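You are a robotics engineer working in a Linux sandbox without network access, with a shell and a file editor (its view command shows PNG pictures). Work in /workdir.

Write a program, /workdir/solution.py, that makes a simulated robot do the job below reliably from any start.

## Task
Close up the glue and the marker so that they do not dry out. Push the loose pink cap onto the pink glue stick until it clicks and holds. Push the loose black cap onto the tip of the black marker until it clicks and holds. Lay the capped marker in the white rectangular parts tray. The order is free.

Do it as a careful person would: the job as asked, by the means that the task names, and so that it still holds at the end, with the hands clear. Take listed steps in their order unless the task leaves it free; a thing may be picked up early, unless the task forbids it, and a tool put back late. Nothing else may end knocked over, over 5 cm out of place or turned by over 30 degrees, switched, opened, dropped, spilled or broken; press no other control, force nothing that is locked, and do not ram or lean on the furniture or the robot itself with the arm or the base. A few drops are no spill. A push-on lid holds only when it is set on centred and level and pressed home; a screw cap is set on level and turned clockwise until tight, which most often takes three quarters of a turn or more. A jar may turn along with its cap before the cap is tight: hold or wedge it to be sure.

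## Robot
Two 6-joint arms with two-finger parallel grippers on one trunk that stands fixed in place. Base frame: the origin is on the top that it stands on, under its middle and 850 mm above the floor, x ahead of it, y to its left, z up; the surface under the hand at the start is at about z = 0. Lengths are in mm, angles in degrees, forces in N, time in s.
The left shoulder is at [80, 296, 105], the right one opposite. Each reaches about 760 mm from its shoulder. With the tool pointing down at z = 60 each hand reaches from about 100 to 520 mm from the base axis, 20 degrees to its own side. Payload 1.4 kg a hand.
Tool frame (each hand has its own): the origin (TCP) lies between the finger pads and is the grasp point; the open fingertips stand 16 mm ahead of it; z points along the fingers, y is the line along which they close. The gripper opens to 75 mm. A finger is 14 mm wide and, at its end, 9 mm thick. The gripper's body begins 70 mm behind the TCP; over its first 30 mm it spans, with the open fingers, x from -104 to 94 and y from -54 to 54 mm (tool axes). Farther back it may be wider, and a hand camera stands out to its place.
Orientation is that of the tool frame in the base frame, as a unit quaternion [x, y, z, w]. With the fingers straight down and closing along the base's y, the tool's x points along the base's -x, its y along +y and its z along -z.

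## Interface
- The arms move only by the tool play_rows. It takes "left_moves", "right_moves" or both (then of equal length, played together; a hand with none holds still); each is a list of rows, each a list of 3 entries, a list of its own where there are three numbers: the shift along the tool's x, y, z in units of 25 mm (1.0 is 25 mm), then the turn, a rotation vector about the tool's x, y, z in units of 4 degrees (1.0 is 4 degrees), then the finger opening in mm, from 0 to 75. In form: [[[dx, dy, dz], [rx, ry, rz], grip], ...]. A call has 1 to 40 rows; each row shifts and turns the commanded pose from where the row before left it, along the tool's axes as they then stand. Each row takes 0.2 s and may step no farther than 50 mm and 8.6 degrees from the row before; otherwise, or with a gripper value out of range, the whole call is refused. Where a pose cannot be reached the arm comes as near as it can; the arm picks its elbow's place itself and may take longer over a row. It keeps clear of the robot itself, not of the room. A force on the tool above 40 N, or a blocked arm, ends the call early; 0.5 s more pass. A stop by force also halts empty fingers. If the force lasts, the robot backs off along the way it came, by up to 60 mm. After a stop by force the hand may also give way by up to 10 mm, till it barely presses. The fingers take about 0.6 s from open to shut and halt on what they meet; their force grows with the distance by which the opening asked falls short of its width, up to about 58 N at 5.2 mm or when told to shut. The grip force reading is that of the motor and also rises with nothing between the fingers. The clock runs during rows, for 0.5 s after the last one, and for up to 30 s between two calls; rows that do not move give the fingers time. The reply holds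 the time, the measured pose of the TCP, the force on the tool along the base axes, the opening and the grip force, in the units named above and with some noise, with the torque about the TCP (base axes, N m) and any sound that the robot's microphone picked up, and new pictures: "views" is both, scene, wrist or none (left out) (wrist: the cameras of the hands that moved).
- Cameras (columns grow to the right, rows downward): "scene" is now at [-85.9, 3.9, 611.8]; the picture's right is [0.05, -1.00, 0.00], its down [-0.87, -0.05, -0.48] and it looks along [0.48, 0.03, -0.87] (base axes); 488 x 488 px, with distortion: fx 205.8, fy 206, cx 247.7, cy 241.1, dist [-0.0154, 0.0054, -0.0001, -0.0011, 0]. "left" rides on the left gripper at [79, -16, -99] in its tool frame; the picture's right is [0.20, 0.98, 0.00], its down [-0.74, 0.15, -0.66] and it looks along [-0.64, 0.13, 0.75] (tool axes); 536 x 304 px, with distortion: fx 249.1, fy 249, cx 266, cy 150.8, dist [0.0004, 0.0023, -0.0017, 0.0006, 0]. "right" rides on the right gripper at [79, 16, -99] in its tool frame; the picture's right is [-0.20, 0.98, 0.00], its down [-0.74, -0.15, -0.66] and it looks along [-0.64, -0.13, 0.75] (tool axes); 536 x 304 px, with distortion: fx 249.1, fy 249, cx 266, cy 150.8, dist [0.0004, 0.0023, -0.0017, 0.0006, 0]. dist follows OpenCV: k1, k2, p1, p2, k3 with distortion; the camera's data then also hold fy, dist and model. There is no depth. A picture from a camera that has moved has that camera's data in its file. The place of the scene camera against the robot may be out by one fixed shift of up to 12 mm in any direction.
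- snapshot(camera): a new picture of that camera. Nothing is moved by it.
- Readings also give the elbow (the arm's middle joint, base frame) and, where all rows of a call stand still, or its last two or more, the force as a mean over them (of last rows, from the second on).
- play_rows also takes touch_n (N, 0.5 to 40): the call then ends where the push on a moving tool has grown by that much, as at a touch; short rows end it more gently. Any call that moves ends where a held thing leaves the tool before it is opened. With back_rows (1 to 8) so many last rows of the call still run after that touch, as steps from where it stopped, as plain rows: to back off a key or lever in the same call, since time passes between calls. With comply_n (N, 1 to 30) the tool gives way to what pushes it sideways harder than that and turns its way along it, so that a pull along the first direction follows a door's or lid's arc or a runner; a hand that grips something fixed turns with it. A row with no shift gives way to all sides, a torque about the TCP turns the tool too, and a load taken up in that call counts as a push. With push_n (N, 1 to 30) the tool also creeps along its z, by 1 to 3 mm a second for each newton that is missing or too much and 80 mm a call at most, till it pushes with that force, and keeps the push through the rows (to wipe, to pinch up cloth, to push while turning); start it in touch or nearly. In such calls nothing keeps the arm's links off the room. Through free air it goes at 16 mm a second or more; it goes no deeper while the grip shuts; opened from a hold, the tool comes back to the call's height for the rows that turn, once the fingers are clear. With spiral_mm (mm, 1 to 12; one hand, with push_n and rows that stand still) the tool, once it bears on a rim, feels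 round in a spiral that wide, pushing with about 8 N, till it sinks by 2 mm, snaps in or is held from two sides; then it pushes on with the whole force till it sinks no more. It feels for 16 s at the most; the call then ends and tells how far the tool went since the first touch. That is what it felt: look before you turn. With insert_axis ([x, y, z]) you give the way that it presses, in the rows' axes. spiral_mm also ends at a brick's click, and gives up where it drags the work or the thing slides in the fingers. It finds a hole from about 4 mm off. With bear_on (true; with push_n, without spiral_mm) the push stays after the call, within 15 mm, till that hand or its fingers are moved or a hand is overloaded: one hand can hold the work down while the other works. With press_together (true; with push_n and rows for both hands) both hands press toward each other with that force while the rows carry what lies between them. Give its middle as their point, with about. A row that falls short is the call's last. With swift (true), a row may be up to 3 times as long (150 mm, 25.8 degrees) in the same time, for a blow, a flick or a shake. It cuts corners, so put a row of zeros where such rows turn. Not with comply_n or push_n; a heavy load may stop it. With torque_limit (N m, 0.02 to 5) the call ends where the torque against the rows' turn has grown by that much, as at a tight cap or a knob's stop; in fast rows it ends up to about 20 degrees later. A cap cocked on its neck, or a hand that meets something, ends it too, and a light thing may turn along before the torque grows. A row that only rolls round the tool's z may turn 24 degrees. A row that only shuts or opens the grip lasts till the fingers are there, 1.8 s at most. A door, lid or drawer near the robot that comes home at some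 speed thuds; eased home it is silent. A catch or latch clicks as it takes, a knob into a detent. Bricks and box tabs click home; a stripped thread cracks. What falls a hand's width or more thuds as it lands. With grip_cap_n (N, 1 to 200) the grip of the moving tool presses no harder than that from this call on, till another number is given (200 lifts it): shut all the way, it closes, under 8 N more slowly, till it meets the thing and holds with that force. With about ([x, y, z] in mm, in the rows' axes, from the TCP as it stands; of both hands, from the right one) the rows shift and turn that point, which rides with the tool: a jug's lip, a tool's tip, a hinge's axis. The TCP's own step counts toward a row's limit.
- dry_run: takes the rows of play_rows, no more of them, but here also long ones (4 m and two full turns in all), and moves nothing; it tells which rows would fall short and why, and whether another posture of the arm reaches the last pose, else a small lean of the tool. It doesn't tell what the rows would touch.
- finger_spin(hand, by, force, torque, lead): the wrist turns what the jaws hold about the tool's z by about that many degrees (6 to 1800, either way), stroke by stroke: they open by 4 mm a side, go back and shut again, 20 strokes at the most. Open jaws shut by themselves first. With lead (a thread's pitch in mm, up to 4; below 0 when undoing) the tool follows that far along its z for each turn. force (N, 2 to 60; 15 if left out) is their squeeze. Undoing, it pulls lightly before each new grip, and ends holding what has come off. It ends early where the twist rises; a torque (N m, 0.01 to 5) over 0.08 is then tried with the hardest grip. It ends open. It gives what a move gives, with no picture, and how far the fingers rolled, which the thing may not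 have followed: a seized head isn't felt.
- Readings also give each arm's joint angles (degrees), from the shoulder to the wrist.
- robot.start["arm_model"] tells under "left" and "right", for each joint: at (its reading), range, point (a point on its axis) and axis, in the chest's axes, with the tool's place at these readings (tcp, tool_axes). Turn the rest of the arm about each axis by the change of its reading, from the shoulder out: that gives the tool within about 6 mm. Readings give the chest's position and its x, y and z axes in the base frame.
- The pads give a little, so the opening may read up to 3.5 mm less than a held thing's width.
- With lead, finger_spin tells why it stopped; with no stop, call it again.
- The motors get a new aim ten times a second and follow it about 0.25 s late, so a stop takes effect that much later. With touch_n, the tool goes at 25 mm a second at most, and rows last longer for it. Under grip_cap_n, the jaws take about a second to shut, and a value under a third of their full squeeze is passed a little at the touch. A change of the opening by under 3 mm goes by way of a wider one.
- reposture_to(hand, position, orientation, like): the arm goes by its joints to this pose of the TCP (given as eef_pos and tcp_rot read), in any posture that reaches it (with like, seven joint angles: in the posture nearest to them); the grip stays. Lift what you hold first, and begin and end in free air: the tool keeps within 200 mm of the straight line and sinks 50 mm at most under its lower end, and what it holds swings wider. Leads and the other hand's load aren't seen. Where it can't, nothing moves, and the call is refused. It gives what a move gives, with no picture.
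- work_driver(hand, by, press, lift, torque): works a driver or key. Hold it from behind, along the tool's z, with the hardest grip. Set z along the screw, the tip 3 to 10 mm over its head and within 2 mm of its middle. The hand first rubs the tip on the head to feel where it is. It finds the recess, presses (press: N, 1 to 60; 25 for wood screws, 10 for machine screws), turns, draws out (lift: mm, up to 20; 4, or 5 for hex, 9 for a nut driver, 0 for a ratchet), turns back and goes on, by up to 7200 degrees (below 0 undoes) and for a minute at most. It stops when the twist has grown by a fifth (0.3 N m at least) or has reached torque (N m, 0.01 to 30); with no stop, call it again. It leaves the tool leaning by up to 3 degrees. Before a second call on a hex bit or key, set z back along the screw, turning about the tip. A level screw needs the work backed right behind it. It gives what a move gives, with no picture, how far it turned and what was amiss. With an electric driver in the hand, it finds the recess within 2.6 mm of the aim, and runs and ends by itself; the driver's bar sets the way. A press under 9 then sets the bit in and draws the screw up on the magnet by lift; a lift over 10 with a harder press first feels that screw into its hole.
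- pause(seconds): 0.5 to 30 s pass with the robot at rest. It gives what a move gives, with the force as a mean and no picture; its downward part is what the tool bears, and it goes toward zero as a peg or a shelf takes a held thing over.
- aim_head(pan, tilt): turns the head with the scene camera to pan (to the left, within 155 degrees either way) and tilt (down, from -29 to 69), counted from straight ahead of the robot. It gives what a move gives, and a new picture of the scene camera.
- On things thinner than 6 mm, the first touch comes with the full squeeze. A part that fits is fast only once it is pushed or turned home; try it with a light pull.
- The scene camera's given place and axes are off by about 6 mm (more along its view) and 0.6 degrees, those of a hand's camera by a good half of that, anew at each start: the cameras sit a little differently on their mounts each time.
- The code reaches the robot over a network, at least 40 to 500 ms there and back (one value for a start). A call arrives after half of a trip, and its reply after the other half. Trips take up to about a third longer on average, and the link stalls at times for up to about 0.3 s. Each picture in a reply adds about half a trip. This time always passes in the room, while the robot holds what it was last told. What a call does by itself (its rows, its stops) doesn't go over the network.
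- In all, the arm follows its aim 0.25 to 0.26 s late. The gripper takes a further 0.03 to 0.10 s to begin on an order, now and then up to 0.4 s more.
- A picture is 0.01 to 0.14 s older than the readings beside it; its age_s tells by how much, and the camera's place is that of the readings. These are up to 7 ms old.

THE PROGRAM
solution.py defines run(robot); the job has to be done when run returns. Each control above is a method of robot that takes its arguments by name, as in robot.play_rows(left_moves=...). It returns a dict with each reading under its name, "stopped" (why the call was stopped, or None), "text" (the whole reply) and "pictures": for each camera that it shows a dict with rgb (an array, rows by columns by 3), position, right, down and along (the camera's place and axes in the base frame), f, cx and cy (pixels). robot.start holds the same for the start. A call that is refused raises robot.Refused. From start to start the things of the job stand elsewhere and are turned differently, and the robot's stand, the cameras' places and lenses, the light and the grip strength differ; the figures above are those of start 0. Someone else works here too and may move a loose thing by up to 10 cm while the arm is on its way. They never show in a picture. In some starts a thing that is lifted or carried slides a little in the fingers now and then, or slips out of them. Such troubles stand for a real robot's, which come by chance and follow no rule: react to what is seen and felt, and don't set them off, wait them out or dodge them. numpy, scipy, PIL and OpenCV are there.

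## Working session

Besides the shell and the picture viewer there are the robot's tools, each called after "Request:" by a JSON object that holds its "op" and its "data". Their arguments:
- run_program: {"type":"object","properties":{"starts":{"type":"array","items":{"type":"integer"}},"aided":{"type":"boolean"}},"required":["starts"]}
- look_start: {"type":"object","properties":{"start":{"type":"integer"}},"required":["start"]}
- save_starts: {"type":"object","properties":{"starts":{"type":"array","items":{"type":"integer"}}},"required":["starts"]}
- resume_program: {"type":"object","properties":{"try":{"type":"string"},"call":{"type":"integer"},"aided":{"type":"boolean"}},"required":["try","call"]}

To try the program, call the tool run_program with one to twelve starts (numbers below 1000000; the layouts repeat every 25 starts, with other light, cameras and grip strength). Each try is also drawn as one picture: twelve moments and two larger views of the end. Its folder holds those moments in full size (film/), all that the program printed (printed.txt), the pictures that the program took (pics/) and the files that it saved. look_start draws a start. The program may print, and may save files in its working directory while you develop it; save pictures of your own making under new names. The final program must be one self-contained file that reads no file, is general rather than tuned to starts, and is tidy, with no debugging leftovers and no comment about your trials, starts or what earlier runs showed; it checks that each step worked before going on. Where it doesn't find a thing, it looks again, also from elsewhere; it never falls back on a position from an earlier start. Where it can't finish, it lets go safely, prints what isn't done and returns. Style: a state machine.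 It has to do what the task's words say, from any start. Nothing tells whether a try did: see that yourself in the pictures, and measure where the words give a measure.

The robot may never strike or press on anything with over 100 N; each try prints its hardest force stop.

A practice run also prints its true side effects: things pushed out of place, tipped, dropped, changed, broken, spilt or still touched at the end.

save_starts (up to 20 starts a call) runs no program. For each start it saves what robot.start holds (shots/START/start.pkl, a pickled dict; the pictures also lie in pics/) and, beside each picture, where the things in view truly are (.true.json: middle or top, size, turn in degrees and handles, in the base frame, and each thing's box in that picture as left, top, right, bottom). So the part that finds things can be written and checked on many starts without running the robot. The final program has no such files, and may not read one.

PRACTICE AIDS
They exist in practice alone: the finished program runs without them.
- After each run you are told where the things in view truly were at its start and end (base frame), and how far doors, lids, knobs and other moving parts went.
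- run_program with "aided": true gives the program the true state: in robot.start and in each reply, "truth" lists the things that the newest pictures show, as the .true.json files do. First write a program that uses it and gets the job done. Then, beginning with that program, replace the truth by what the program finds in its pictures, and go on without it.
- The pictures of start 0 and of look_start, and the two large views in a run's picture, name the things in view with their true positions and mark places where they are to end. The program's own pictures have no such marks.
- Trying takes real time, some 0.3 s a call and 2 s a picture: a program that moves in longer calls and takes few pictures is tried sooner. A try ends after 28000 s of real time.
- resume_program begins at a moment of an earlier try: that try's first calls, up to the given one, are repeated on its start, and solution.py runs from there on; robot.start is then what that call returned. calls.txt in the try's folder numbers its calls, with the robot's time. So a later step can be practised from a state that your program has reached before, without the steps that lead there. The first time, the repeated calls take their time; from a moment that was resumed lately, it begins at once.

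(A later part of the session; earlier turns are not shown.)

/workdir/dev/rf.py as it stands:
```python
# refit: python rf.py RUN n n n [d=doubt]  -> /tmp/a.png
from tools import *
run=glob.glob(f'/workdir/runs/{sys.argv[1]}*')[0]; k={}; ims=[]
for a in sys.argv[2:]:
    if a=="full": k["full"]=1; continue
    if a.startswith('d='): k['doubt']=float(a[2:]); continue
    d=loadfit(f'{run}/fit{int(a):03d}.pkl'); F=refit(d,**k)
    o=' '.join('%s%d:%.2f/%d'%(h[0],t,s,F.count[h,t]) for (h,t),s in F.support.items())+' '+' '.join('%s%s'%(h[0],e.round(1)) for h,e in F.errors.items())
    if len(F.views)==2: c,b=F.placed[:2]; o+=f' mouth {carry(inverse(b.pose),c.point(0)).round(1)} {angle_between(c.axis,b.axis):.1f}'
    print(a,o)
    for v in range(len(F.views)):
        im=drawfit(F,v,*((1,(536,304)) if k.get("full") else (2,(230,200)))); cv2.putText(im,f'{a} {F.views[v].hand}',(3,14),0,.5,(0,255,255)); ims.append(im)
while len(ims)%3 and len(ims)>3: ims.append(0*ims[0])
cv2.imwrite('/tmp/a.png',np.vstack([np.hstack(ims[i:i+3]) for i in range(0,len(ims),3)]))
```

Request:
{"op": "run_program", "data": {"starts": [27,33,34,35,42,45,36,38], "aided": true}}

```text
start 27: the program ran to its end; ended at 420 s after 232 calls; force stops 0; side effects: none; picture: runs/027_start27/film.png
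truly, at the start (base frame, mm): glue stick middle [291.0, 39.0, 44.0], turned 74.0 degrees; marker middle [290.0, 129.0, 8.0], turned 0.0 degrees; piece tray top [497.0, 194.0, 4.0], turned -6.0 degrees; marker cap middle [320.0, 191.0, 18.0], turned -90.0 degrees; coffee spoon middle [445.0, 343.0, 93.0], turned -111.0 degrees; suction tool middle [525.0, -358.0, 60.0], turned -152.0 degrees; puzzle tray middle [497.0, 194.0, 6.0], turned -6.0 degrees; cup lid middle [457.0, 390.0, 120.0], turned -100.0 degrees; stepped puzzle piece middle [411.0, -162.0, 3.0], turned -174.0 degrees; lid stopper middle [438.0, 398.0, 132.0], turned to 0.0 degrees (shut 0.0, open 80.0); cup middle [452.0, 382.0, 76.0], turned -100.0 degrees; cup pallet middle [250.0, -355.0, 25.0], turned -90.0 degrees; puzzle tile middle [435.0, -109.0, 3.0], turned -84.0 degrees; lid stopper middle [555.0, 379.0, 132.0], turned to 0.0 degrees (shut 0.0, open 80.0); glue cap middle [270.0, -140.0, 19.0], turned -90.0 degrees; coffee spoon middle [596.0, 352.0, 93.0], turned -67.0 degrees
truly, at the end (base frame, mm): glue stick middle [290.0, 38.0, 44.0], turned 75.0 degrees; marker middle [510.0, 200.0, 12.0], turned -126.0 degrees; piece tray top [499.0, 193.0, 4.0], turned -6.0 degrees; cup pallet middle [250.0, -355.0, 25.0], turned -90.0 degrees; lid stopper middle [438.0, 398.0, 132.0], turned to 0.0 degrees (shut 0.0, open 80.0); coffee spoon middle [445.0, 343.0, 93.0], turned -111.0 degrees; cup lid middle [457.0, 390.0, 120.0], turned -100.0 degrees; cup middle [452.0, 382.0, 76.0], turned -100.0 degrees; cup lid middle [451.0, 494.0, 120.0], turned 141.0 degrees; stepped puzzle piece middle [411.0, -162.0, 3.0], turned -174.0 degrees; lid stopper middle [460.0, 513.0, 132.0], turned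 to 0.0 degrees (shut 0.0, open 80.0); glue cap middle [290.0, 38.0, 85.0], turned 10.0 degrees; marker cap middle [469.0, 231.0, 12.0], turned -126.0 degrees; suction tool middle [525.0, -358.0, 60.0], turned -152.0 degrees; lid stopper middle [555.0, 379.0, 132.0], turned to 0.0 degrees (shut 0.0, open 80.0); cup pallet middle [510.0, 444.0, 26.0], turned -90.0 degrees
truly, parts that move: lid stopper turns from 0 (shut) to 80 (open) degrees: 0 at the start, 0 to 0 on the way, 0 at the end; lid stopper turns from 0 (shut) to 80 (open) degrees: 0 at the start, 0 to 0 on the way, 0 at the end; lid stopper turns from 0 (shut) to 80 (open) degrees: 0 at the start, 0 to 0 on the way, 0 at the end; lid stopper turns from 0 (shut) to 80 (open) degrees: 0 at the start, 0 to 0 on the way, 0 at the end
events ['b'] | forced drop [221.   6. 143.] | MEET: the black cap is not in the right hand | end DONE t419

start 33: the program ran to its end; ended at 517 s after 306 calls; force stops 0; side effects: none; picture: runs/027_start33/film.png
truly, at the start (base frame, mm): glue stick middle [309.0, 33.0, 44.0], turned 144.0 degrees; marker middle [290.0, 179.0, 8.0], turned 0.0 degrees; piece tray top [441.0, 264.0, 6.0], turned 117.0 degrees; coffee spoon middle [445.0, 393.0, 93.0], turned -111.0 degrees; puzzle tray middle [441.0, 264.0, 8.0], turned 117.0 degrees; suction tool middle [525.0, -308.0, 60.0], turned -152.0 degrees; marker cap middle [320.0, 241.0, 18.0], turned -90.0 degrees; cup lid middle [457.0, 440.0, 120.0], turned -100.0 degrees; lid stopper middle [438.0, 448.0, 132.0], turned to 0.0 degrees (shut 0.0, open 80.0); cup middle [452.0, 432.0, 76.0], turned -100.0 degrees; cup pallet middle [250.0, -305.0, 25.0], turned -90.0 degrees; lid stopper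 middle [555.0, 429.0, 132.0], turned to 0.0 degrees (shut 0.0, open 80.0); cup lid middle [570.0, 443.0, 120.0], turned -54.0 degrees; stepped puzzle piece middle [411.0, -112.0, 3.0], turned -174.0 degrees; coffee spoon middle [596.0, 402.0, 93.0], turned -67.0 degrees; cup middle [573.0, 434.0, 76.0], turned -54.0 degrees
truly, at the end (base frame, mm): glue stick middle [309.0, 33.0, 44.0], turned 143.0 degrees; marker middle [447.0, 260.0, 14.0], turned -79.0 degrees; piece tray top [441.0, 264.0, 6.0], turned 117.0 degrees; cup pallet middle [250.0, -305.0, 25.0], turned -90.0 degrees; coffee spoon middle [445.0, 393.0, 93.0], turned -111.0 degrees; marker cap middle [405.0, 290.0, 15.0], turned -125.0 degrees; cup lid middle [457.0, 440.0, 120.0], turned -100.0 degrees; cup middle [452.0, 432.0, 76.0], turned -100.0 degrees; puzzle tray middle [441.0, 264.0, 8.0], turned 117.0 degrees; suction tool middle [525.0, -308.0, 60.0], turned -152.0 degrees; cup lid middle [451.0, 544.0, 120.0], turned 141.0 degrees; glue cap middle [309.0, 33.0, 85.0], turned -50.0 degrees; stepped puzzle piece middle [411.0, -112.0, 3.0], turned -174.0 degrees; lid stopper middle [555.0, 429.0, 132.0], turned to 0.0 degrees (shut 0.0, open 80.0); cup pallet middle [510.0, 494.0, 26.0], turned -90.0 degrees; cup lid middle [570.0, 443.0, 120.0], turned -54.0 degrees
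truly, parts that move: lid stopper turns from 0 (shut) to 80 (open) degrees: 0 at the start, 0 to 0 on the way, 0 at the end; lid stopper turns from 0 (shut) to 80 (open) degrees: 0 at the start, 0 to 0 on the way, 0 at the end; lid stopper turns from 0 (shut) to 80 (open) degrees: 0 at the start, 0 to 0 on the way, 0 at the end
events ['b'] | PICK: the marker is not where it was expected | forced drop [178.  99. 128.] | MEET: the black cap is not in the right hand | EXAMINE: a move ended early (out of reach) | EXAMINE: a move ended early (out of reach) | end DONE t516

start 34: the program ran to its end; ended at 1202 s after 389 calls; force stops 1, the hardest at 43 N; side effects: none; picture: runs/027_start34/film.png
truly, at the start (base frame, mm): glue stick middle [320.0, 62.0, 44.0], turned -97.0 degrees; marker middle [290.0, 179.0, 8.0], turned 0.0 degrees; piece tray top [506.0, 122.0, 4.0], turned 168.0 degrees; coffee spoon middle [445.0, 393.0, 93.0], turned -111.0 degrees; marker cap middle [320.0, 241.0, 18.0], turned -90.0 degrees; suction tool middle [525.0, -308.0, 60.0], turned -152.0 degrees; cup lid middle [457.0, 440.0, 120.0], turned -100.0 degrees; lid stopper middle [438.0, 448.0, 132.0], turned to 0.0 degrees (shut 0.0, open 80.0); cup middle [452.0, 432.0, 76.0], turned -100.0 degrees; cup pallet middle [250.0, -305.0, 25.0], turned -90.0 degrees; lid stopper middle [555.0, 429.0, 132.0], turned to 0.0 degrees (shut 0.0, open 80.0); cup lid middle [570.0, 443.0, 120.0], turned -54.0 degrees; stepped puzzle piece middle [411.0, -112.0, 3.0], turned -174.0 degrees; puzzle tray middle [506.0, 122.0, 6.0], turned 168.0 degrees; cup pallet middle [510.0, 494.0, 26.0], turned -90.0 degrees; cup lid middle [451.0, 544.0, 120.0], turned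 141.0 degrees
truly, at the end (base frame, mm): glue stick middle [321.0, 62.0, 44.0], turned -99.0 degrees; marker middle [337.0, 262.0, 8.0], turned 106.0 degrees; piece tray top [506.0, 122.0, 4.0], turned 168.0 degrees; marker cap middle [-7.0, -149.0, 9.0], turned -117.0 degrees; cup pallet middle [250.0, -305.0, 25.0], turned -90.0 degrees; glue cap middle [270.0, -90.0, 19.0], turned -90.0 degrees; suction tool middle [525.0, -308.0, 60.0], turned -152.0 degrees; stepped puzzle piece middle [411.0, -112.0, 3.0], turned -174.0 degrees; puzzle tile middle [435.0, -59.0, 3.0], turned -84.0 degrees; L-shaped puzzle piece middle [399.0, -14.0, 3.0], turned -172.0 degrees
truly, parts that move: lid stopper turns from 0 (shut) to 80 (open) degrees: 0 at the start, 0 to 0 on the way, 0 at the end; lid stopper turns from 0 (shut) to 80 (open) degrees: 0 at the start, 0 to 0 on the way, 0 at the end; lid stopper turns from 0 (shut) to 80 (open) degrees: 0 at the start, 0 to 0 on the way, 0 at the end; lid stopper turns from 0 (shut) to 80 (open) degrees: 0 at the start, 0 to 0 on the way, 0 at the end
d in row 1 (r | MEET: the black cap is not seen from both sid | MEET: the marker is not where it was expected | EXAMINE: a move ended early (out of reach) | SET_DOWN: a move ended early (stopped in row  | RECOVER: the marker is not in the left hand | PICK: a move ended early (stopped in row 2 (r | RECOVER: the black cap is not in the right ha | EXAMINE: a move ended early (out of reach) | end TIME

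start 35: the program ran to its end; ended at 788 s after 418 calls; force stops 0; side effects: none; picture: runs/027_start35/film.png
truly, at the start (base frame, mm): glue stick middle [162.0, -138.0, 44.0], turned 10.0 degrees; marker middle [290.0, 129.0, 8.0], turned 0.0 degrees; piece tray top [572.0, 100.0, 6.0], turned 20.0 degrees; coffee spoon middle [445.0, 343.0, 93.0], turned -111.0 degrees; lid stopper middle [438.0, 398.0, 132.0], turned to 0.0 degrees (shut 0.0, open 80.0); cup lid middle [457.0, 390.0, 120.0], turned -100.0 degrees; cup middle [452.0, 382.0, 76.0], turned -100.0 degrees; suction tool middle [525.0, -358.0, 60.0], turned -152.0 degrees; lid stopper middle [555.0, 379.0, 132.0], turned to 0.0 degrees (shut 0.0, open 80.0); marker cap middle [320.0, 191.0, 18.0], turned -90.0 degrees; stepped puzzle piece middle [411.0, -162.0, 3.0], turned -174.0 degrees; cup pallet middle [250.0, -355.0, 25.0], turned -90.0 degrees; cup lid middle [570.0, 393.0, 120.0], turned -54.0 degrees; cup middle [573.0, 384.0, 76.0], turned -54.0 degrees; cup lid middle [451.0, 494.0, 120.0], turned 141.0 degrees; coffee spoon middle [596.0, 352.0, 93.0], turned -67.0 degrees
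truly, at the end (base frame, mm): glue stick middle [163.0, -137.0, 44.0], turned 10.0 degrees; marker middle [561.0, 119.0, 14.0], turned 140.0 degrees; piece tray top [568.0, 103.0, 6.0], turned 21.0 degrees; cup pallet middle [250.0, -355.0, 25.0], turned -90.0 degrees; glue cap middle [163.0, -137.0, 85.0], turned -68.0 degrees; lid stopper middle [438.0, 398.0, 132.0], turned to 0.0 degrees (shut 0.0, open 80.0); coffee spoon middle [445.0, 343.0, 93.0], turned -111.0 degrees; cup lid middle [457.0, 390.0, 120.0], turned -100.0 degrees; cup middle [452.0, 382.0, 76.0], turned -100.0 degrees; cup lid middle [451.0, 494.0, 120.0], turned 141.0 degrees; stepped puzzle piece middle [411.0, -162.0, 3.0], turned -174.0 degrees; lid stopper middle [460.0, 513.0, 132.0], turned to 0.0 degrees (shut 0.0, open 80.0); suction tool middle [525.0, -358.0, 60.0], turned -152.0 degrees; lid stopper middle [555.0, 379.0, 132.0], turned to 0.0 degrees (shut 0.0, open 80.0); cup pallet middle [510.0, 444.0, 26.0], turned -90.0 degrees; puzzle tile middle [435.0, -109.0, 3.0], turned -84.0 degrees
truly, parts that move: lid stopper turns from 0 (shut) to 80 (open) degrees: 0 at the start, 0 to 0 on the way, 0 at the end; lid stopper turns from 0 (shut) to 80 (open) degrees: 0 at the start, 0 to 0 on the way, 0 at the end; lid stopper turns from 0 (shut) to 80 (open) degrees: 0 at the start, 0 to 0 on the way, 0 at the end; lid stopper turns from 0 (shut) to 80 (open) degrees: 0 at the start, 0 to 0 on the way, 0 at the end
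events ['b', 'p'] | PICK: the marker is not in the left hand | forced drop [245.  59. 125.] | MEET: the black cap is not in the right hand | forced drop [ 184. -125.  154.] | MEET: the pink cap is not in the right hand | end DONE t787

start 42: the program ran to its end; ended at 503 s after 280 calls; force stops 0; side effects: none; picture: runs/027_start42/film.png
truly, at the start (base frame, mm): glue stick middle [345.0, 61.0, 44.0], turned -18.0 degrees; marker middle [290.0, 129.0, 8.0], turned 0.0 degrees; piece tray top [452.0, 220.0, 6.0], turned -33.0 degrees; coffee spoon middle [445.0, 343.0, 93.0], turned -111.0 degrees; lid stopper middle [438.0, 398.0, 132.0], turned to 0.0 degrees (shut 0.0, open 80.0); cup lid middle [457.0, 390.0, 120.0], turned -100.0 degrees; cup middle [452.0, 382.0, 76.0], turned -100.0 degrees; suction tool middle [525.0, -358.0, 60.0], turned -152.0 degrees; puzzle tray middle [452.0, 220.0, 8.0], turned -33.0 degrees; marker cap middle [320.0, 191.0, 18.0], turned -90.0 degrees; lid stopper middle [555.0, 379.0, 132.0], turned to 0.0 degrees (shut 0.0, open 80.0); stepped puzzle piece middle [411.0, -162.0, 3.0], turned -174.0 degrees; cup pallet middle [250.0, -355.0, 25.0], turned -90.0 degrees; cup lid middle [570.0, 393.0, 120.0], turned -54.0 degrees; cup middle [573.0, 384.0, 76.0], turned -54.0 degrees; cup lid middle [451.0, 494.0, 120.0], turned 141.0 degrees
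truly, at the end (base frame, mm): glue stick middle [347.0, 63.0, 44.0], turned -18.0 degrees; marker middle [452.0, 210.0, 14.0], turned 30.0 degrees; piece tray top [452.0, 220.0, 6.0], turned -33.0 degrees; cup pallet middle [250.0, -355.0, 25.0], turned -90.0 degrees; lid stopper middle [438.0, 398.0, 132.0], turned to 0.0 degrees (shut 0.0, open 80.0); coffee spoon middle [445.0, 343.0, 93.0], turned -111.0 degrees; cup lid middle [457.0, 390.0, 120.0], turned -100.0 degrees; cup middle [452.0, 382.0, 76.0], turned -100.0 degrees; marker cap middle [427.0, 256.0, 14.0], turned -149.0 degrees; cup lid middle [451.0, 494.0, 120.0], turned 141.0 degrees; stepped puzzle piece middle [411.0, -162.0, 3.0], turned -174.0 degrees; lid stopper middle [460.0, 513.0, 132.0], turned to 0.0 degrees (shut 0.0, open 80.0); glue cap middle [347.0, 63.0, 85.0], turned -79.0 degrees; puzzle tray middle [452.0, 220.0, 8.0], turned -33.0 degrees; suction tool middle [525.0, -358.0, 60.0], turned -152.0 degrees; lid stopper middle [555.0, 379.0, 132.0], turned to 0.0 degrees (shut 0.0, open 80.0)
truly, parts that move: lid stopper turns from 0 (shut) to 80 (open) degrees: 0 at the start, 0 to 0 on the way, 0 at the end; lid stopper turns from 0 (shut) to 80 (open) degrees: 0 at the start, 0 to 0 on the way, 0 at the end; lid stopper turns from 0 (shut) to 80 (open) degrees: 0 at the start, 0 to 0 on the way, 0 at the end; lid stopper turns from 0 (shut) to 80 (open) degrees: 0 at the start, 0 to 0 on the way, 0 at the end
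events [] | SLIDE_ON: the pink cap does not go on | end DONE t502

start 45: the program ran to its end; ended at 404 s after 251 calls; force stops 0; side effects: none; picture: runs/027_start45/film.png
truly, at the start (base frame, mm): glue stick middle [279.0, -244.0, 44.0], turned -14.0 degrees; marker middle [290.0, 79.0, 8.0], turned 0.0 degrees; piece tray top [539.0, 11.0, 4.0], turned 80.0 degrees; coffee spoon middle [445.0, 293.0, 93.0], turned -111.0 degrees; lid stopper middle [438.0, 348.0, 132.0], turned to 0.0 degrees (shut 0.0, open 80.0); cup lid middle [457.0, 340.0, 120.0], turned -100.0 degrees; cup middle [452.0, 332.0, 76.0], turned -100.0 degrees; stepped puzzle piece middle [411.0, -212.0, 3.0], turned -174.0 degrees; cup lid middle [451.0, 444.0, 120.0], turned 141.0 degrees; lid stopper middle [555.0, 329.0, 132.0], turned to 0.0 degrees (shut 0.0, open 80.0); cup middle [446.0, 452.0, 76.0], turned 141.0 degrees; lid stopper middle [460.0, 463.0, 132.0], turned to 0.0 degrees (shut 0.0, open 80.0); cup lid middle [570.0, 343.0, 120.0], turned -54.0 degrees; suction tool middle [525.0, -408.0, 60.0], turned -152.0 degrees; coffee spoon middle [416.0, 477.0, 93.0], turned 128.0 degrees; cup pallet middle [510.0, 394.0, 26.0], turned -90.0 degrees
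truly, at the end (base frame, mm): glue stick middle [281.0, -243.0, 44.0], turned -14.0 degrees; marker middle [537.0, 2.0, 12.0], turned -39.0 degrees; piece tray top [537.0, 13.0, 4.0], turned 80.0 degrees; glue cap middle [281.0, -243.0, 85.0], turned -84.0 degrees; cup pallet middle [250.0, -405.0, 25.0], turned -90.0 degrees; lid stopper middle [438.0, 348.0, 132.0], turned to 0.0 degrees (shut 0.0, open 80.0); coffee spoon middle [445.0, 293.0, 93.0], turned -111.0 degrees; cup lid middle [457.0, 340.0, 120.0], turned -100.0 degrees; cup middle [452.0, 332.0, 76.0], turned -100.0 degrees; cup lid middle [451.0, 444.0, 120.0], turned 141.0 degrees; lid stopper middle [460.0, 463.0, 132.0], turned to 0.0 degrees (shut 0.0, open 80.0); cup middle [446.0, 452.0, 76.0], turned 141.0 degrees; stepped puzzle piece middle [411.0, -212.0, 3.0], turned -174.0 degrees; puzzle tile middle [435.0, -159.0, 3.0], turned -84.0 degrees; suction tool middle [525.0, -408.0, 60.0], turned -152.0 degrees; L-shaped puzzle piece middle [399.0, -114.0, 3.0], turned -172.0 degrees
truly, parts that move: lid stopper turns from 0 (shut) to 80 (open) degrees: 0 at the start, 0 to 0 on the way, 0 at the end; lid stopper turns from 0 (shut) to 80 (open) degrees: 0 at the start, 0 to 0 on the way, 0 at the end; lid stopper turns from 0 (shut) to 80 (open) degrees: 0 at the start, 0 to 0 on the way, 0 at the end; lid stopper turns from 0 (shut) to 80 (open) degrees: 0 at the start, 0 to 0 on the way, 0 at the end
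events [] | end DONE t403

start 36: the program ran to its end; ended at 279 s after 173 calls; force stops 0; side effects: none; picture: runs/027_start36/film.png
truly, at the start (base frame, mm): glue stick middle [157.0, -8.0, 44.0], turned 27.0 degrees; marker middle [290.0, 79.0, 8.0], turned 0.0 degrees; piece tray top [557.0, 88.0, 6.0], turned 28.0 degrees; coffee spoon middle [445.0, 293.0, 93.0], turned -111.0 degrees; lid stopper middle [438.0, 348.0, 132.0], turned to 0.0 degrees (shut 0.0, open 80.0); cup lid middle [457.0, 340.0, 120.0], turned -100.0 degrees; cup middle [452.0, 332.0, 76.0], turned -100.0 degrees; stepped puzzle piece middle [411.0, -212.0, 3.0], turned -174.0 degrees; cup lid middle [451.0, 444.0, 120.0], turned 141.0 degrees; lid stopper middle [555.0, 329.0, 132.0], turned to 0.0 degrees (shut 0.0, open 80.0); cup middle [446.0, 452.0, 76.0], turned 141.0 degrees; lid stopper middle [460.0, 463.0, 132.0], turned to 0.0 degrees (shut 0.0, open 80.0); cup lid middle [570.0, 343.0, 120.0], turned -54.0 degrees; suction tool middle [525.0, -408.0, 60.0], turned -152.0 degrees; coffee spoon middle [416.0, 477.0, 93.0], turned 128.0 degrees; cup pallet middle [510.0, 394.0, 26.0], turned -90.0 degrees
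truly, at the end (base frame, mm): glue stick middle [157.0, -8.0, 44.0], turned 26.0 degrees; marker middle [559.0, 94.0, 12.0], turned 150.0 degrees; piece tray top [555.0, 89.0, 4.0], turned 28.0 degrees; cup pallet middle [250.0, -405.0, 25.0], turned -90.0 degrees; lid stopper middle [438.0, 348.0, 132.0], turned to 0.0 degrees (shut 0.0, open 80.0); coffee spoon middle [445.0, 293.0, 93.0], turned -111.0 degrees; cup lid middle [457.0, 340.0, 120.0], turned -100.0 degrees; cup middle [452.0, 332.0, 76.0], turned -100.0 degrees; cup lid middle [451.0, 444.0, 120.0], turned 141.0 degrees; lid stopper middle [460.0, 463.0, 132.0], turned to 0.0 degrees (shut 0.0, open 80.0); stepped puzzle piece middle [411.0, -212.0, 3.0], turned -174.0 degrees; cup middle [446.0, 452.0, 76.0], turned 141.0 degrees; puzzle tile middle [435.0, -159.0, 3.0], turned -84.0 degrees; L-shaped puzzle piece middle [399.0, -114.0, 3.0], turned -172.0 degrees; suction tool middle [525.0, -408.0, 60.0], turned -152.0 degrees; glue cap middle [157.0, -8.0, 85.0], turned -29.0 degrees
truly, parts that move: lid stopper turns from 0 (shut) to 80 (open) degrees: 0 at the start, 0 to 0 on the way, 0 at the end; lid stopper turns from 0 (shut) to 80 (open) degrees: 0 at the start, 0 to 0 on the way, 0 at the end; lid stopper turns from 0 (shut) to 80 (open) degrees: 0 at the start, 0 to 0 on the way, 0 at the end; lid stopper turns from 0 (shut) to 80 (open) degrees: 0 at the start, 0 to 0 on the way, 0 at the end
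events [] | end DONE t278

start 38: the program ran to its end; ended at 388 s after 229 calls; force stops 0; side effects: none; picture: runs/027_start38/film.png
truly, at the start (base frame, mm): glue stick middle [283.0, -2.0, 44.0], turned -64.0 degrees; marker middle [290.0, 129.0, 8.0], turned 0.0 degrees; piece tray top [567.0, 112.0, 6.0], turned -13.0 degrees; coffee spoon middle [445.0, 343.0, 93.0], turned -111.0 degrees; marker cap middle [320.0, 191.0, 18.0], turned -90.0 degrees; suction tool middle [525.0, -358.0, 60.0], turned -152.0 degrees; cup lid middle [457.0, 390.0, 120.0], turned -100.0 degrees; lid stopper middle [438.0, 398.0, 132.0], turned to 0.0 degrees (shut 0.0, open 80.0); stepped puzzle piece middle [411.0, -162.0, 3.0], turned -174.0 degrees; cup middle [452.0, 382.0, 76.0], turned -100.0 degrees; cup pallet middle [250.0, -355.0, 25.0], turned -90.0 degrees; lid stopper middle [555.0, 379.0, 132.0], turned to 0.0 degrees (shut 0.0, open 80.0); puzzle tile middle [435.0, -109.0, 3.0], turned -84.0 degrees; glue cap middle [270.0, -140.0, 19.0], turned -90.0 degrees; puzzle tray middle [567.0, 112.0, 8.0], turned -13.0 degrees; coffee spoon middle [596.0, 352.0, 93.0], turned -67.0 degrees
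truly, at the end (base frame, mm): glue stick middle [284.0, -1.0, 44.0], turned -64.0 degrees; marker middle [572.0, 114.0, 14.0], turned -76.0 degrees; piece tray top [567.0, 112.0, 6.0], turned -13.0 degrees; cup pallet middle [250.0, -355.0, 25.0], turned -90.0 degrees; coffee spoon middle [445.0, 343.0, 93.0], turned -111.0 degrees; lid stopper middle [438.0, 398.0, 132.0], turned to 0.0 degrees (shut 0.0, open 80.0); cup lid middle [457.0, 390.0, 120.0], turned -100.0 degrees; cup middle [452.0, 382.0, 76.0], turned -100.0 degrees; cup lid middle [451.0, 494.0, 120.0], turned 141.0 degrees; lid stopper middle [460.0, 513.0, 132.0], turned to 0.0 degrees (shut 0.0, open 80.0); stepped puzzle piece middle [411.0, -162.0, 3.0], turned -174.0 degrees; suction tool middle [525.0, -358.0, 60.0], turned -152.0 degrees; lid stopper middle [555.0, 379.0, 132.0], turned to 0.0 degrees (shut 0.0, open 80.0); cup pallet middle [510.0, 444.0, 26.0], turned -90.0 degrees; glue cap middle [284.0, -1.0, 85.0], turned -6.0 degrees; cup lid middle [570.0, 393.0, 120.0], turned -54.0 degrees
truly, parts that move: lid stopper turns from 0 (shut) to 80 (open) degrees: 0 at the start, 0 to 0 on the way, 0 at the end; lid stopper turns from 0 (shut) to 80 (open) degrees: 0 at the start, 0 to 0 on the way, 0 at the end; lid stopper turns from 0 (shut) to 80 (open) degrees: 0 at the start, 0 to 0 on the way, 0 at the end; lid stopper turns from 0 (shut) to 80 (open) degrees: 0 at the start, 0 to 0 on the way, 0 at the end
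events [] | PICK: a move ended early (stopped in row 17 ( | RECOVER: the marker is not in the left hand | end DONE t388
```

```bash
cd /workdir/dev; for s in 34 27 33 35; do echo "== $s"; python tr.py 027 $s | grep -v "^PREPARE" | cut -c1-300; done; python tr.py 027 42 v | grep "^MEET" | cut -c1-2500 | tail -2
```

```text
== 34
 | events [b]
PICK #3 | plan 0.96 bc r s35
PICK #9
MEET | plan 0.62 [([276.,-56.,86.]),([172.,-62.,122.])] [38,98] | forced drop [203. 8. 116.] | ! 84.4 [thud,thud] | !! bc is not in the right hand RECOVER <s bc0.85(169,66 ax-1.0,0.2)>
EXAMINE | hollow 19 35 2.69 | hollow 21 0.0 1.43 #21 | plan 0.21 bc r s61 | anyhow 0.58 bc r s-80
PICK | !! bc is not in the right hand #24 RECOVER <s bc0.83(267,45 ax-0.4,-0.9)>
EXAMINE | hollow 34 0.0 1.3 #34 | plan 0.44 bc r s-49
PICK | !! bc is not in the right hand #38 RECOVER <s>
EXAMINE | hollow 48 0.0 1.09 #48 | plan -0.1 bc r s-47 | anyhow 0.0 bc r s-89
PICK | ! 270.2 row 1 (right hand): the force on the tool passed its limit at 43 N (the  | !! a move ended early (row 1 (right hand): the force on the tool passed its limi #49 RECOVER <s>
EXAMINE | hollow 59 0.0 1.02 #59 | plan -0.1 bc r s-47 | anyhow -0.04 bc r s-54
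SET_DOWN | plan 0.93 [276. 243. 23.] tilt 88.0 s98 RECOVER <s mk0.79(283,239 ax-0.8,0.7)> | plan -0.1 bc r s-47 | plan -0.82 bc l s69 | anyhow 0.38 bc l s86 | anyhow -0.03 bc r s-55
PICK #63
SET_DOWN | plan 0.87 [170. 113. 18.] tilt 90.0 s81 RECOVER <s bc0.99(181,134 ax1.0,0.1)>
EXAMINE | hollow 73 35 2.8 | hollow 75 0.0 1.23 #75 | plan 0.86 bc r s65
PICK #79 | plan 0.92 mk l s95
PICK #94
MEET | plan 0.74 [([369.,49.,114.]),([263.,26.,152.])] [66,112] | !! bc is not seen from both sides #103 RECOVER <s>
MEET | plan 0.84 [([ 309.,-120.,96.]),([ 228.,-111.,182.])] [69,117] | !! mk is not where it was expected #122 RECOVER <s>
SET_DOWN | plan 0.85 [180. 60. 31.] tilt 99.0 s77 RECOVER <s bc0.94(152,81 ax-0.7,0.7)>
EXAMINE | !! a move ended early (out of reach) #130 RECOVER <s>
EXAMINE | hollow 140 0.0 1.2 #140 | plan 0.85 bc r s66
PICK #145
MEET | plan 0.28 [([277.,86.,163.]),([205.,101.,255.])] [70,126]
SET_DOWN | plan 0.93 [275. 226. 19.] tilt 89.0 s126 | ! 909.1 row 18 (left hand): the held thing left the tool; the commanded pose is  | !! a move ended early (row 18 (left hand): the held thing left the tool; the com RECOVER | !! mk is not in the left hand RECOVER <s mk0.46(331,272 ax-1.0,-0.3)> <s
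PICK | ! 982.9 row 2 (right hand): the held thing left the tool; the commanded pose is  | !! a move ended early (row 2 (right hand): the held thing left the tool; the com RECOVER | !! bc is not in the right hand RECOVER <s bc0.90(-8,-149)> <s> <s> <s> <l> <r>
EXAMINE | !! a move ended early (out of reach) #154 RECOVER <s bc0.98(-17,-144 ax-0.9,0.5)> <s> <s> <s> <l> <r>
EXAMINE | end TIME
== 27
 | events [b]
PICK #4 | plan 1.0 bc r s30
PICK #9
MEET | plan 0.73 [([285.,-60.,95.]),([194.,-44.,156.])] [29,103] | forced drop [221. 6. 143.] | ! 85.4 [thud] | !! bc is not in the right hand RECOVER <s bc0.76(141,27 ax-0.9,0.5)>
EXAMINE | hollow 19 35 1.21 | hollow 21 0.0 1.43 #21 | plan 0.88 bc r s66
PICK #26
MEET | plan 0.83 [([309.,93.,145.]),([199.,74.,158.])] [69,103] #27 SLIDE_ON #34 PRESS | ! 237.4 [snap] #35
LAY | plan 0.95 [484. 208. 28.] | spare 2.2 #38 | plan 1.0 pc r s26
PICK #44
MEET | plan 0.99 [([198.,71.,142.]),([295.,40.,163.])] [31] #45 SLIDE_ON #58 PRESS | ! 400.4 [snap] #59 RECOVER <s CG0.94(300,44) CM0.90(516,212 ax-0.8,0.6)> | end DONE t419
== 33
 | events [b]
PICK | !! mk is not where it was expected #6 RECOVER <s mk0.89(265,99 ax0.4,0.9)> | plan 0.4 mk l s103 | plan 0.96 bc r s35
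PICK #10 | plan 0.96 bc r s35
PICK #14
MEET | plan 0.44 [([224.,87.,90.]),([131.,76.,140.])] [35,103] | forced drop [178. 99. 128.] | ! 103.7 [thud] | !! bc is not in the right hand RECOVER <s bc0.80(116,115)>
EXAMINE | hollow 24 35 1.24 | !! a move ended early (out of reach) #25 RECOVER <s bc0.88(107,121 ax0.8,-0.5)>
EXAMINE | hollow 35 35 1.13 | !! a move ended early (out of reach) #36 RECOVER <s>
EXAMINE | hollow 46 35 1.15 #46 | plan 0.7 bc r s58
PICK #52
MEET | plan 1.0 [([264.,129.,90.]),([305.,63.,176.])] [63,103] #57 SLIDE_ON #72 PRESS | ! 369.4 [snap] #73
LAY | plan 0.91 [439. 271. 26.] | spare 8.3 #76 | plan 1.0 pc r s26
PICK #81
MEET | plan 1.0 [([260.,117.,141.]),([316.,29.,163.])] [29] #82 SLIDE_ON #91 PRESS | ! 500.7 [snap] #92 RECOVER <s CG0.97(322,28) CM0.93(463,262 ax-0.8,0.6)> | end DONE t516
== 35
 | events [b,p]
PICK #3 | plan 1.0 bc r s30
PICK | ! 40.6 [thud] | !! mk is not in the left hand RECOVER <s mk0.74(269,357 ax-1.0,-0.1)>
EXAMINE | hollow 13 35 0.9 #13 | plan 0.87 mk l s97 | plan 1.0 bc r s29
PICK #17 | plan 1.0 bc r s29
PICK #24
MEET | plan 0.71 [([343.,6.,98.]),([235.,32.,131.])] [32,98] | forced drop [245. 59. 125.] | !! bc is not in the right hand RECOVER <s bc0.72(181,82 ax-0.1,-1.0)>
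EXAMINE | hollow 37 0.0 1.91 #37 | plan -3.24 bc r s69 | anyhow 0.99 bc r s96
PICK #42
SET_DOWN | plan 0.88 [256. 38. 21.] tilt 110.0 s96 RECOVER <s bc0.91(249,41 ax-0.6,0.8)>
EXAMINE | hollow 52 35 2.38 | hollow 54 0.0 1.38 #54 | plan 0.88 bc r s66
PICK #59
MEET | plan 0.93 [([395.,99.,124.]),([299.,75.,184.])] [66,98] #62 SLIDE_ON #68 PRESS | ! 349.8 [snap] #69
LAY | plan 0.89 [568. 101. 27.] | spare -0.6 #72 | plan 0.93 pc r s18
PICK #80
MEET | plan 1.0 [([103.,-40.,135.]),([ 170.,-133.,164.])] [19] | forced drop [ 184. -125. 154.] | ! 429.1 [thud] | !! pc is not in the right hand RECOVER <s pc0.87(316,-73) CM0.71(573,123 ax-0.7,-0.8)>
EXAMINE | hollow 90 37 1.31 | hollow 92 0.0 0.86 #92 | plan -0.02 pc r s-49 | plan -0.13 pc l s-43 | anyhow 0.6 pc l s-76 | anyhow 0.99 pc r s-84
PICK #97
SET_DOWN | plan 0.53 [276. 57. 19.] tilt 95.0 s-86 RECOVER <s pc0.99(290,52)>
EXAMINE | hollow 107 37 1.27 | hollow 109 0.0 0.9 #109 | plan 0.51 pc r s57
PICK #113
SET_DOWN | plan 0.99 [283. 48. 34.] tilt 15.0 s60 RECOVER <s>
EXAMINE | hollow 123 37 0.8 #123 | plan 1.0 pc r s27
PICK #130
MEET | plan 0.84 [([124.,-19.,144.]),([ 169.,-132.,165.])] [29] #131 SLIDE_ON #140 PRESS | ! 765.5 [snap] #141 RECOVER <s CG0.93(174,-131)> | end DONE t787
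MEET | plan 1.0 [([253.,98.,140.]),([347.,48.,160.])] [29] | #29 r0:86/38 l1:95/172 r1:68/89 l0:95/40 | M[124.5 24.4 3.1] SLIDE_ON | #30 r0:91/40 l1:91/166 r1:89/100 l0:67/29 | M[101. 2.6 1.7] | #31 r0:80/36 l1:91/165 r1:90/103 l0:95/39 | M[93.8 0.6 1.7] c92.1/1.3 | #32 r0:76/34 l1:86/146 r1:93/99 l0:85/33 | M[91.3 1.1 0.3] c90.3/0.6 c89.5/1.0 c88.3/1.6 c87.7/1.9 c87.4/1.7 | #33 r0:78/35 l1:88/131 r1:78/82 l0:1.00/42 | M[85.4 1.4 0.3] | #34 r0:80/36 l1:91/166 r1:86/102 l0:93/40 | M[94.4 2.1 0.4] | #35 r0:84/37 l1:90/163 r1:83/95 l0:93/39 | M[93.8 1.4 0. ] c90.3/1.4 | #36 r0:80/36 l1:91/155 r1:81/88 l0:84/36 | M[89.4 1.2 0.4] c88.0/1.1 c86.2/0.7 c85.6/0.2 c85.5/3.4 c84.6/0.9 | #37 r0:80/35 l1:86/127 r1:81/83 l0:1.00/42 | M[85.4 1.5 1.4] | #38 r0:1.00/44 l1:86/131 r1:73/80 l0:1.00/40 | M[85.6 4.1 2.7] | #39 r0:84/37 l1:93/169 r1:85/98 l0:93/40 | M[94.5 1.5 0.4] c94.4/1.3 c92.5/0.3 | #40 r0:84/37 l1:92/167 r1:86/99 l0:95/41 | M[92.8 1. 1.5] c90.9/1.1 c89.6/1.3 c86.1/1.2 c86.1/2.1 c85.6/2.0 c85.1/2.3 c84.9/3.4 | #41 r0:80/35 l1:87/130 r1:84/81 l0:95/40 | M[85.1 1.5 2.7] | #42 r0:91/40 l1:91/165 r1:82/97 l0:88/38 | M[93.9 3.5 2.8] | #43 r0:86/38 l1:91/165 r1:77/88 l0:95/41 | M[96.2 3.2 1.2] | #44 r0:78/35 l1:92/168 r1:83/96 l0:88/37 | M[94.3 0.5 0.8] c89.2/1.8 | #45 r0:76/34 l1:95/156 r1:77/88 l0:83/35 | M[88.7 2.1 1.7] c89.2/0.7 c87.6/1.7 c87.0/1.8 c86.6/2.0 c86.5/2.5 | #46 r0:93/41 l1:87/129 r1:85/80 l0:90/38 | M[85.5 3.1 2.2] | #47 r0:77/34 l1:91/166 r1:86/102 l0:93/39 | M[94.6 1.3 1. ] c90.9/1.4 | #48 r0:78/35 l1:89/156 r1:89/100 l0:97/38 | M[92.5 0.7 0.5] c91.2/1.5 c89.3/1.3 c88.9/1.6 c88.2/1.6 c88.2/1.9 | #49 r0:77/34 l1:93/140 r1:93/88 l0:1.00/42 | M[88.5 2.3 1.1] | !! pc does not go on RECOVER <s CM0.74(455,202 ax-0.5,0.9)>
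MEET | plan 0.99 [([344.,184.,146.]),([345.,51.,161.])] [28] | #50 r0:66/31 l1:89/162 r1:88/57 l0:1.00/39 | #51 r0:12/6 | #52 r0:42/25 | #53 r0:74/43 | #54 r0:72/42 | #55 r0:73/35 | #56 r0:67/30 | #57 r0:67/30 | #58 r0:67/30 | #59 r0:31/19 | #60 r0:64/37 l1:88/161 r1:66/44 l0:1.00/38 | M[128.4 24.4 3.7] SLIDE_ON | #61 r0:74/40 l1:85/155 r1:94/104 l0:97/38 | M[100.7 1.6 1.9] | #62 r0:67/30 l1:93/157 r1:91/95 l0:97/35 | M[89.2 3.9 2.4] | #63 r0:67/30 l1:94/171 r1:95/105 l0:1.00/38 | M[95.2 2.2 0.8] | #64 r0:64/32 l1:88/161 r1:94/103 l0:1.00/38 | #65 r0:47/30 | #66 r0:48/30 | #67 r0:66/38 | #68 r0:63/34 | #69 r0:65/32 | #70 r0:72/33 | #71 r0:33/18 | #72 r0:39/22 | #73 r0:44/27 | #74 r0:64/34 l1:89/162 r1:95/105 l0:1.00/38 | M[93.4 1.3 1.3] c91.7/0.8 | #75 r0:71/42 l1:90/158 r1:95/104 l0:89/33 | M[92.8 2.8 0. ] c90.3/0.7 c89.6/2.1 c88.1/0.2 c86.4/1.6 c83.4/0.6 c81.2/0.2 | #76 r0:65/30 l1:91/130 r1:92/100 l0:1.00/37 | #77 r0:48/33 | #78 r0:49/32 | #79 r0:64/38 | #80 r0:63/37 | #81 r0:63/36 | #82 r0:64/34 | #83 r0:62/31 | #84 r0:62/30 | #85 r0:46/29 | #86 r0:62/36 l1:93/132 r1:94/102 l0:1.00/36 | M[80.4 0.7 0.5] c78.0/0.2 c75.6/0.2 c73.6/0.3 c71.4/0.2 | #87 r0:60/33 l1:92/123 r1:95/105 l0:1.00/36 | #88 r0:14/7 | #89 r0:46/30 | #90 r0:66/39 | #91 r0:63/37 | #92 r0:64/37 | #93 r0:65/34 | #94 r0:65/31 | #95 r0:32/20 | #96 r0:32/20 | #97 r0:64/36 l1:93/125 r1:95/105 l0:1.00/36 | M[71.1 0.4 0.4] PRESS | pressFalse | ! 480.4 [snap] | pressTrue | pressTrue | #98 r0:63/36 l1:98/122 r1:96/107 l0:1.00/35 | #99 r0:51/36 | #100 r0:50/32 | #101 r0:64/38 | #102 r0:64/38 | #103 r0:66/38 | #104 r0:66/38 | #105 r0:65/35 | #106 r0:33/19 | #107 r0:37/23 | #108 r0:62/35 l1:98/122 r1:96/107 l0:1.00/35 | M[67.3 0.2 0.9] RECOVER <s CG0.91(355,53)> | end DONE t502
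```

```bash
cd /workdir/dev; python tr.py 027 34 79 122 v | cut -c1-1500; python tr.py 027 34 21 38 v | grep PICK | cut -c1-400; python rf.py 027_start34 full 23 24 37 38 95 103
```

```text
 | #79 r0:91/42 | plan 0.92 mk l s95
PICK | #80 l0:74/151 | #81 l0:82/167 | #82 l0:85/173 | #83 l0:78/159 l1.3/2.0 l1.7/1.9 | #84 l0:60/81 | #85 l0:52/33 | #86 l0:53/42 | #87 l0:42/41 | #88 l0:43/42 | #89 l0:67/85 | #90 l0:89/113 | #91 l0:67/89 | #92 l0:44/61 | #93 l0:56/111 | #94 l0:85/109
MEET | plan 0.74 [([369.,49.,114.]),([263.,26.,152.])] [66,112] | #95 l1:80/101 r0:89/34 r1:00/0 l0:00/0 | M[165.3 11.9 4.9] | #96 l1:86/66 r0:88/30 r1:34/29 l0:35/15 | #97 l1:86/66 r0:88/30 r1:34/29 l0:35/15 | M[107.6 21.2 2.9] | #98 l1:77/63 r0:89/33 r1:32/24 l0:52/30 | #99 l1:77/63 r0:89/33 r1:32/24 l0:52/30 | M[109.7 36.7 3.7] | #100 l1:76/72 r0:86/32 r1:32/26 l0:33/15 | #101 l1:76/72 r0:86/32 r1:32/26 l0:33/15 | M[107.9 21.3 3.4] | #102 l1:76/28 r0:76/28 r1:30/23 l0:47/28 | #103 l1:76/28 r0:76/28 r1:30/23 l0:47/28 | M[111.3 33. 4.2] | !! bc is not seen from both sides RECOVER <s>
MEET | plan 0.84 [([ 309.,-120.,96.]),([ 228.,-111.,182.])] [69,117] | #104 l1:70/96 r0:1.00/38 r1:18/7 l0:00/0 | #105 l1:70/96 r0:1.00/38 r1:18/7 l0:00/0 | M[145.1 19.4 3.9] | #106 l1:86/72 r0:1.00/34 r1:32/22 l0:00/0 | #107 l1:86/72 r0:1.00/34 r1:32/22 l0:00/0 | M[114.1 44.9 3.3] | #108 l1:82/115 r0:1.00/37 r1:37/28 l0:53/21 | #109 l1:82/115 r0:1.00/37 r1:37/28 l0:53/21 | M[109.9 20.1 11.9] | #110 l1:80/112 r0:1.00/37 r1:22/13 l0:37/7 | #111 l1:80/112 r0:1.00/37 r1:22/13 l0:37/7 | M[125.7 30.8 3.8] | #112 l1:44/65 r0:89/33 r1:37/19 l0:37/13 | #113 l0:10/12 | #114 l0:05/6 | #115 l0:06/8 | #116 l0:12/17 | #117 l0:32/42 | #118 l0:48/57 | #119 l0:47/61 | #120 l0:30/43 | #121 l0:10/19 | #122 l1:29/41 r0:58/22 r1:51/22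 l0:28/10 | !! mk is not where it was expected RECOVER <s>
SET_DOWN | plan 0.85 [180. 60. 31.] tilt 99.0 s77 l2.6/0.6 l1.6/0.8 l2.4/0.2 l1.8/0.7 l2.7/1.4 l1.1/0.9 l1.1/1.0 l3.1/1.7 l0.5/0.9 l0.9/4.5 l0.4/7.0 l0.6/7.3 l-0.2/6.2 RECOVER <s bc0.94(152,81 ax-0.7,0.7)>
EXAMINE
PICK | #22 r0:97/58 | #23 r0:77/46 | #24 r0:87/52 l0.8/4.8 l0.4/8.0 l-0.5/3.5 | !! bc is not in the right hand RECOVER <s bc0.83(267,45 ax-0.4,-0.9)>
PICK | #35 r0:87/52 | #36 r0:85/51 | #37 r0:80/48 | #38 r0:78/47 l1.6/1.5 l1.1/1.3 | !! bc is not in the right hand RECOVER <s>
23 r0:0.77/46 r[-3.9  4.   1.9 -0.1 -1.5 -0.1]
24 r0:0.87/52 r[-3.   2.1  2.4  0.  -0.  -0. ]
37 r0:0.80/48 r[ 1.9  8.6 -9.2  8.  -3.1  0. ]
38 r0:0.78/47 r[ 0.8  6.2 -7.5  7.4 -2.8  0. ]
95 l1:0.80/101 r0:0.89/34 r1:0.00/0 l0:0.00/0 l[ 0.  0.  0.  0. -0. -0.] r[ 0.  0. -0.  0.  0.  0.] mouth [ -4.5  11.  165.3] 4.9
103 l1:0.76/28 r0:0.76/28 r1:0.30/23 l0:0.47/28 l[ -4.8 -16.3   1.5 -22.4  -1.9   7.3] r[ 4.8 16.3 -1.5 22.9  2.  -6.1] mouth [ 31.4 -10.1 111.3] 4.2
```

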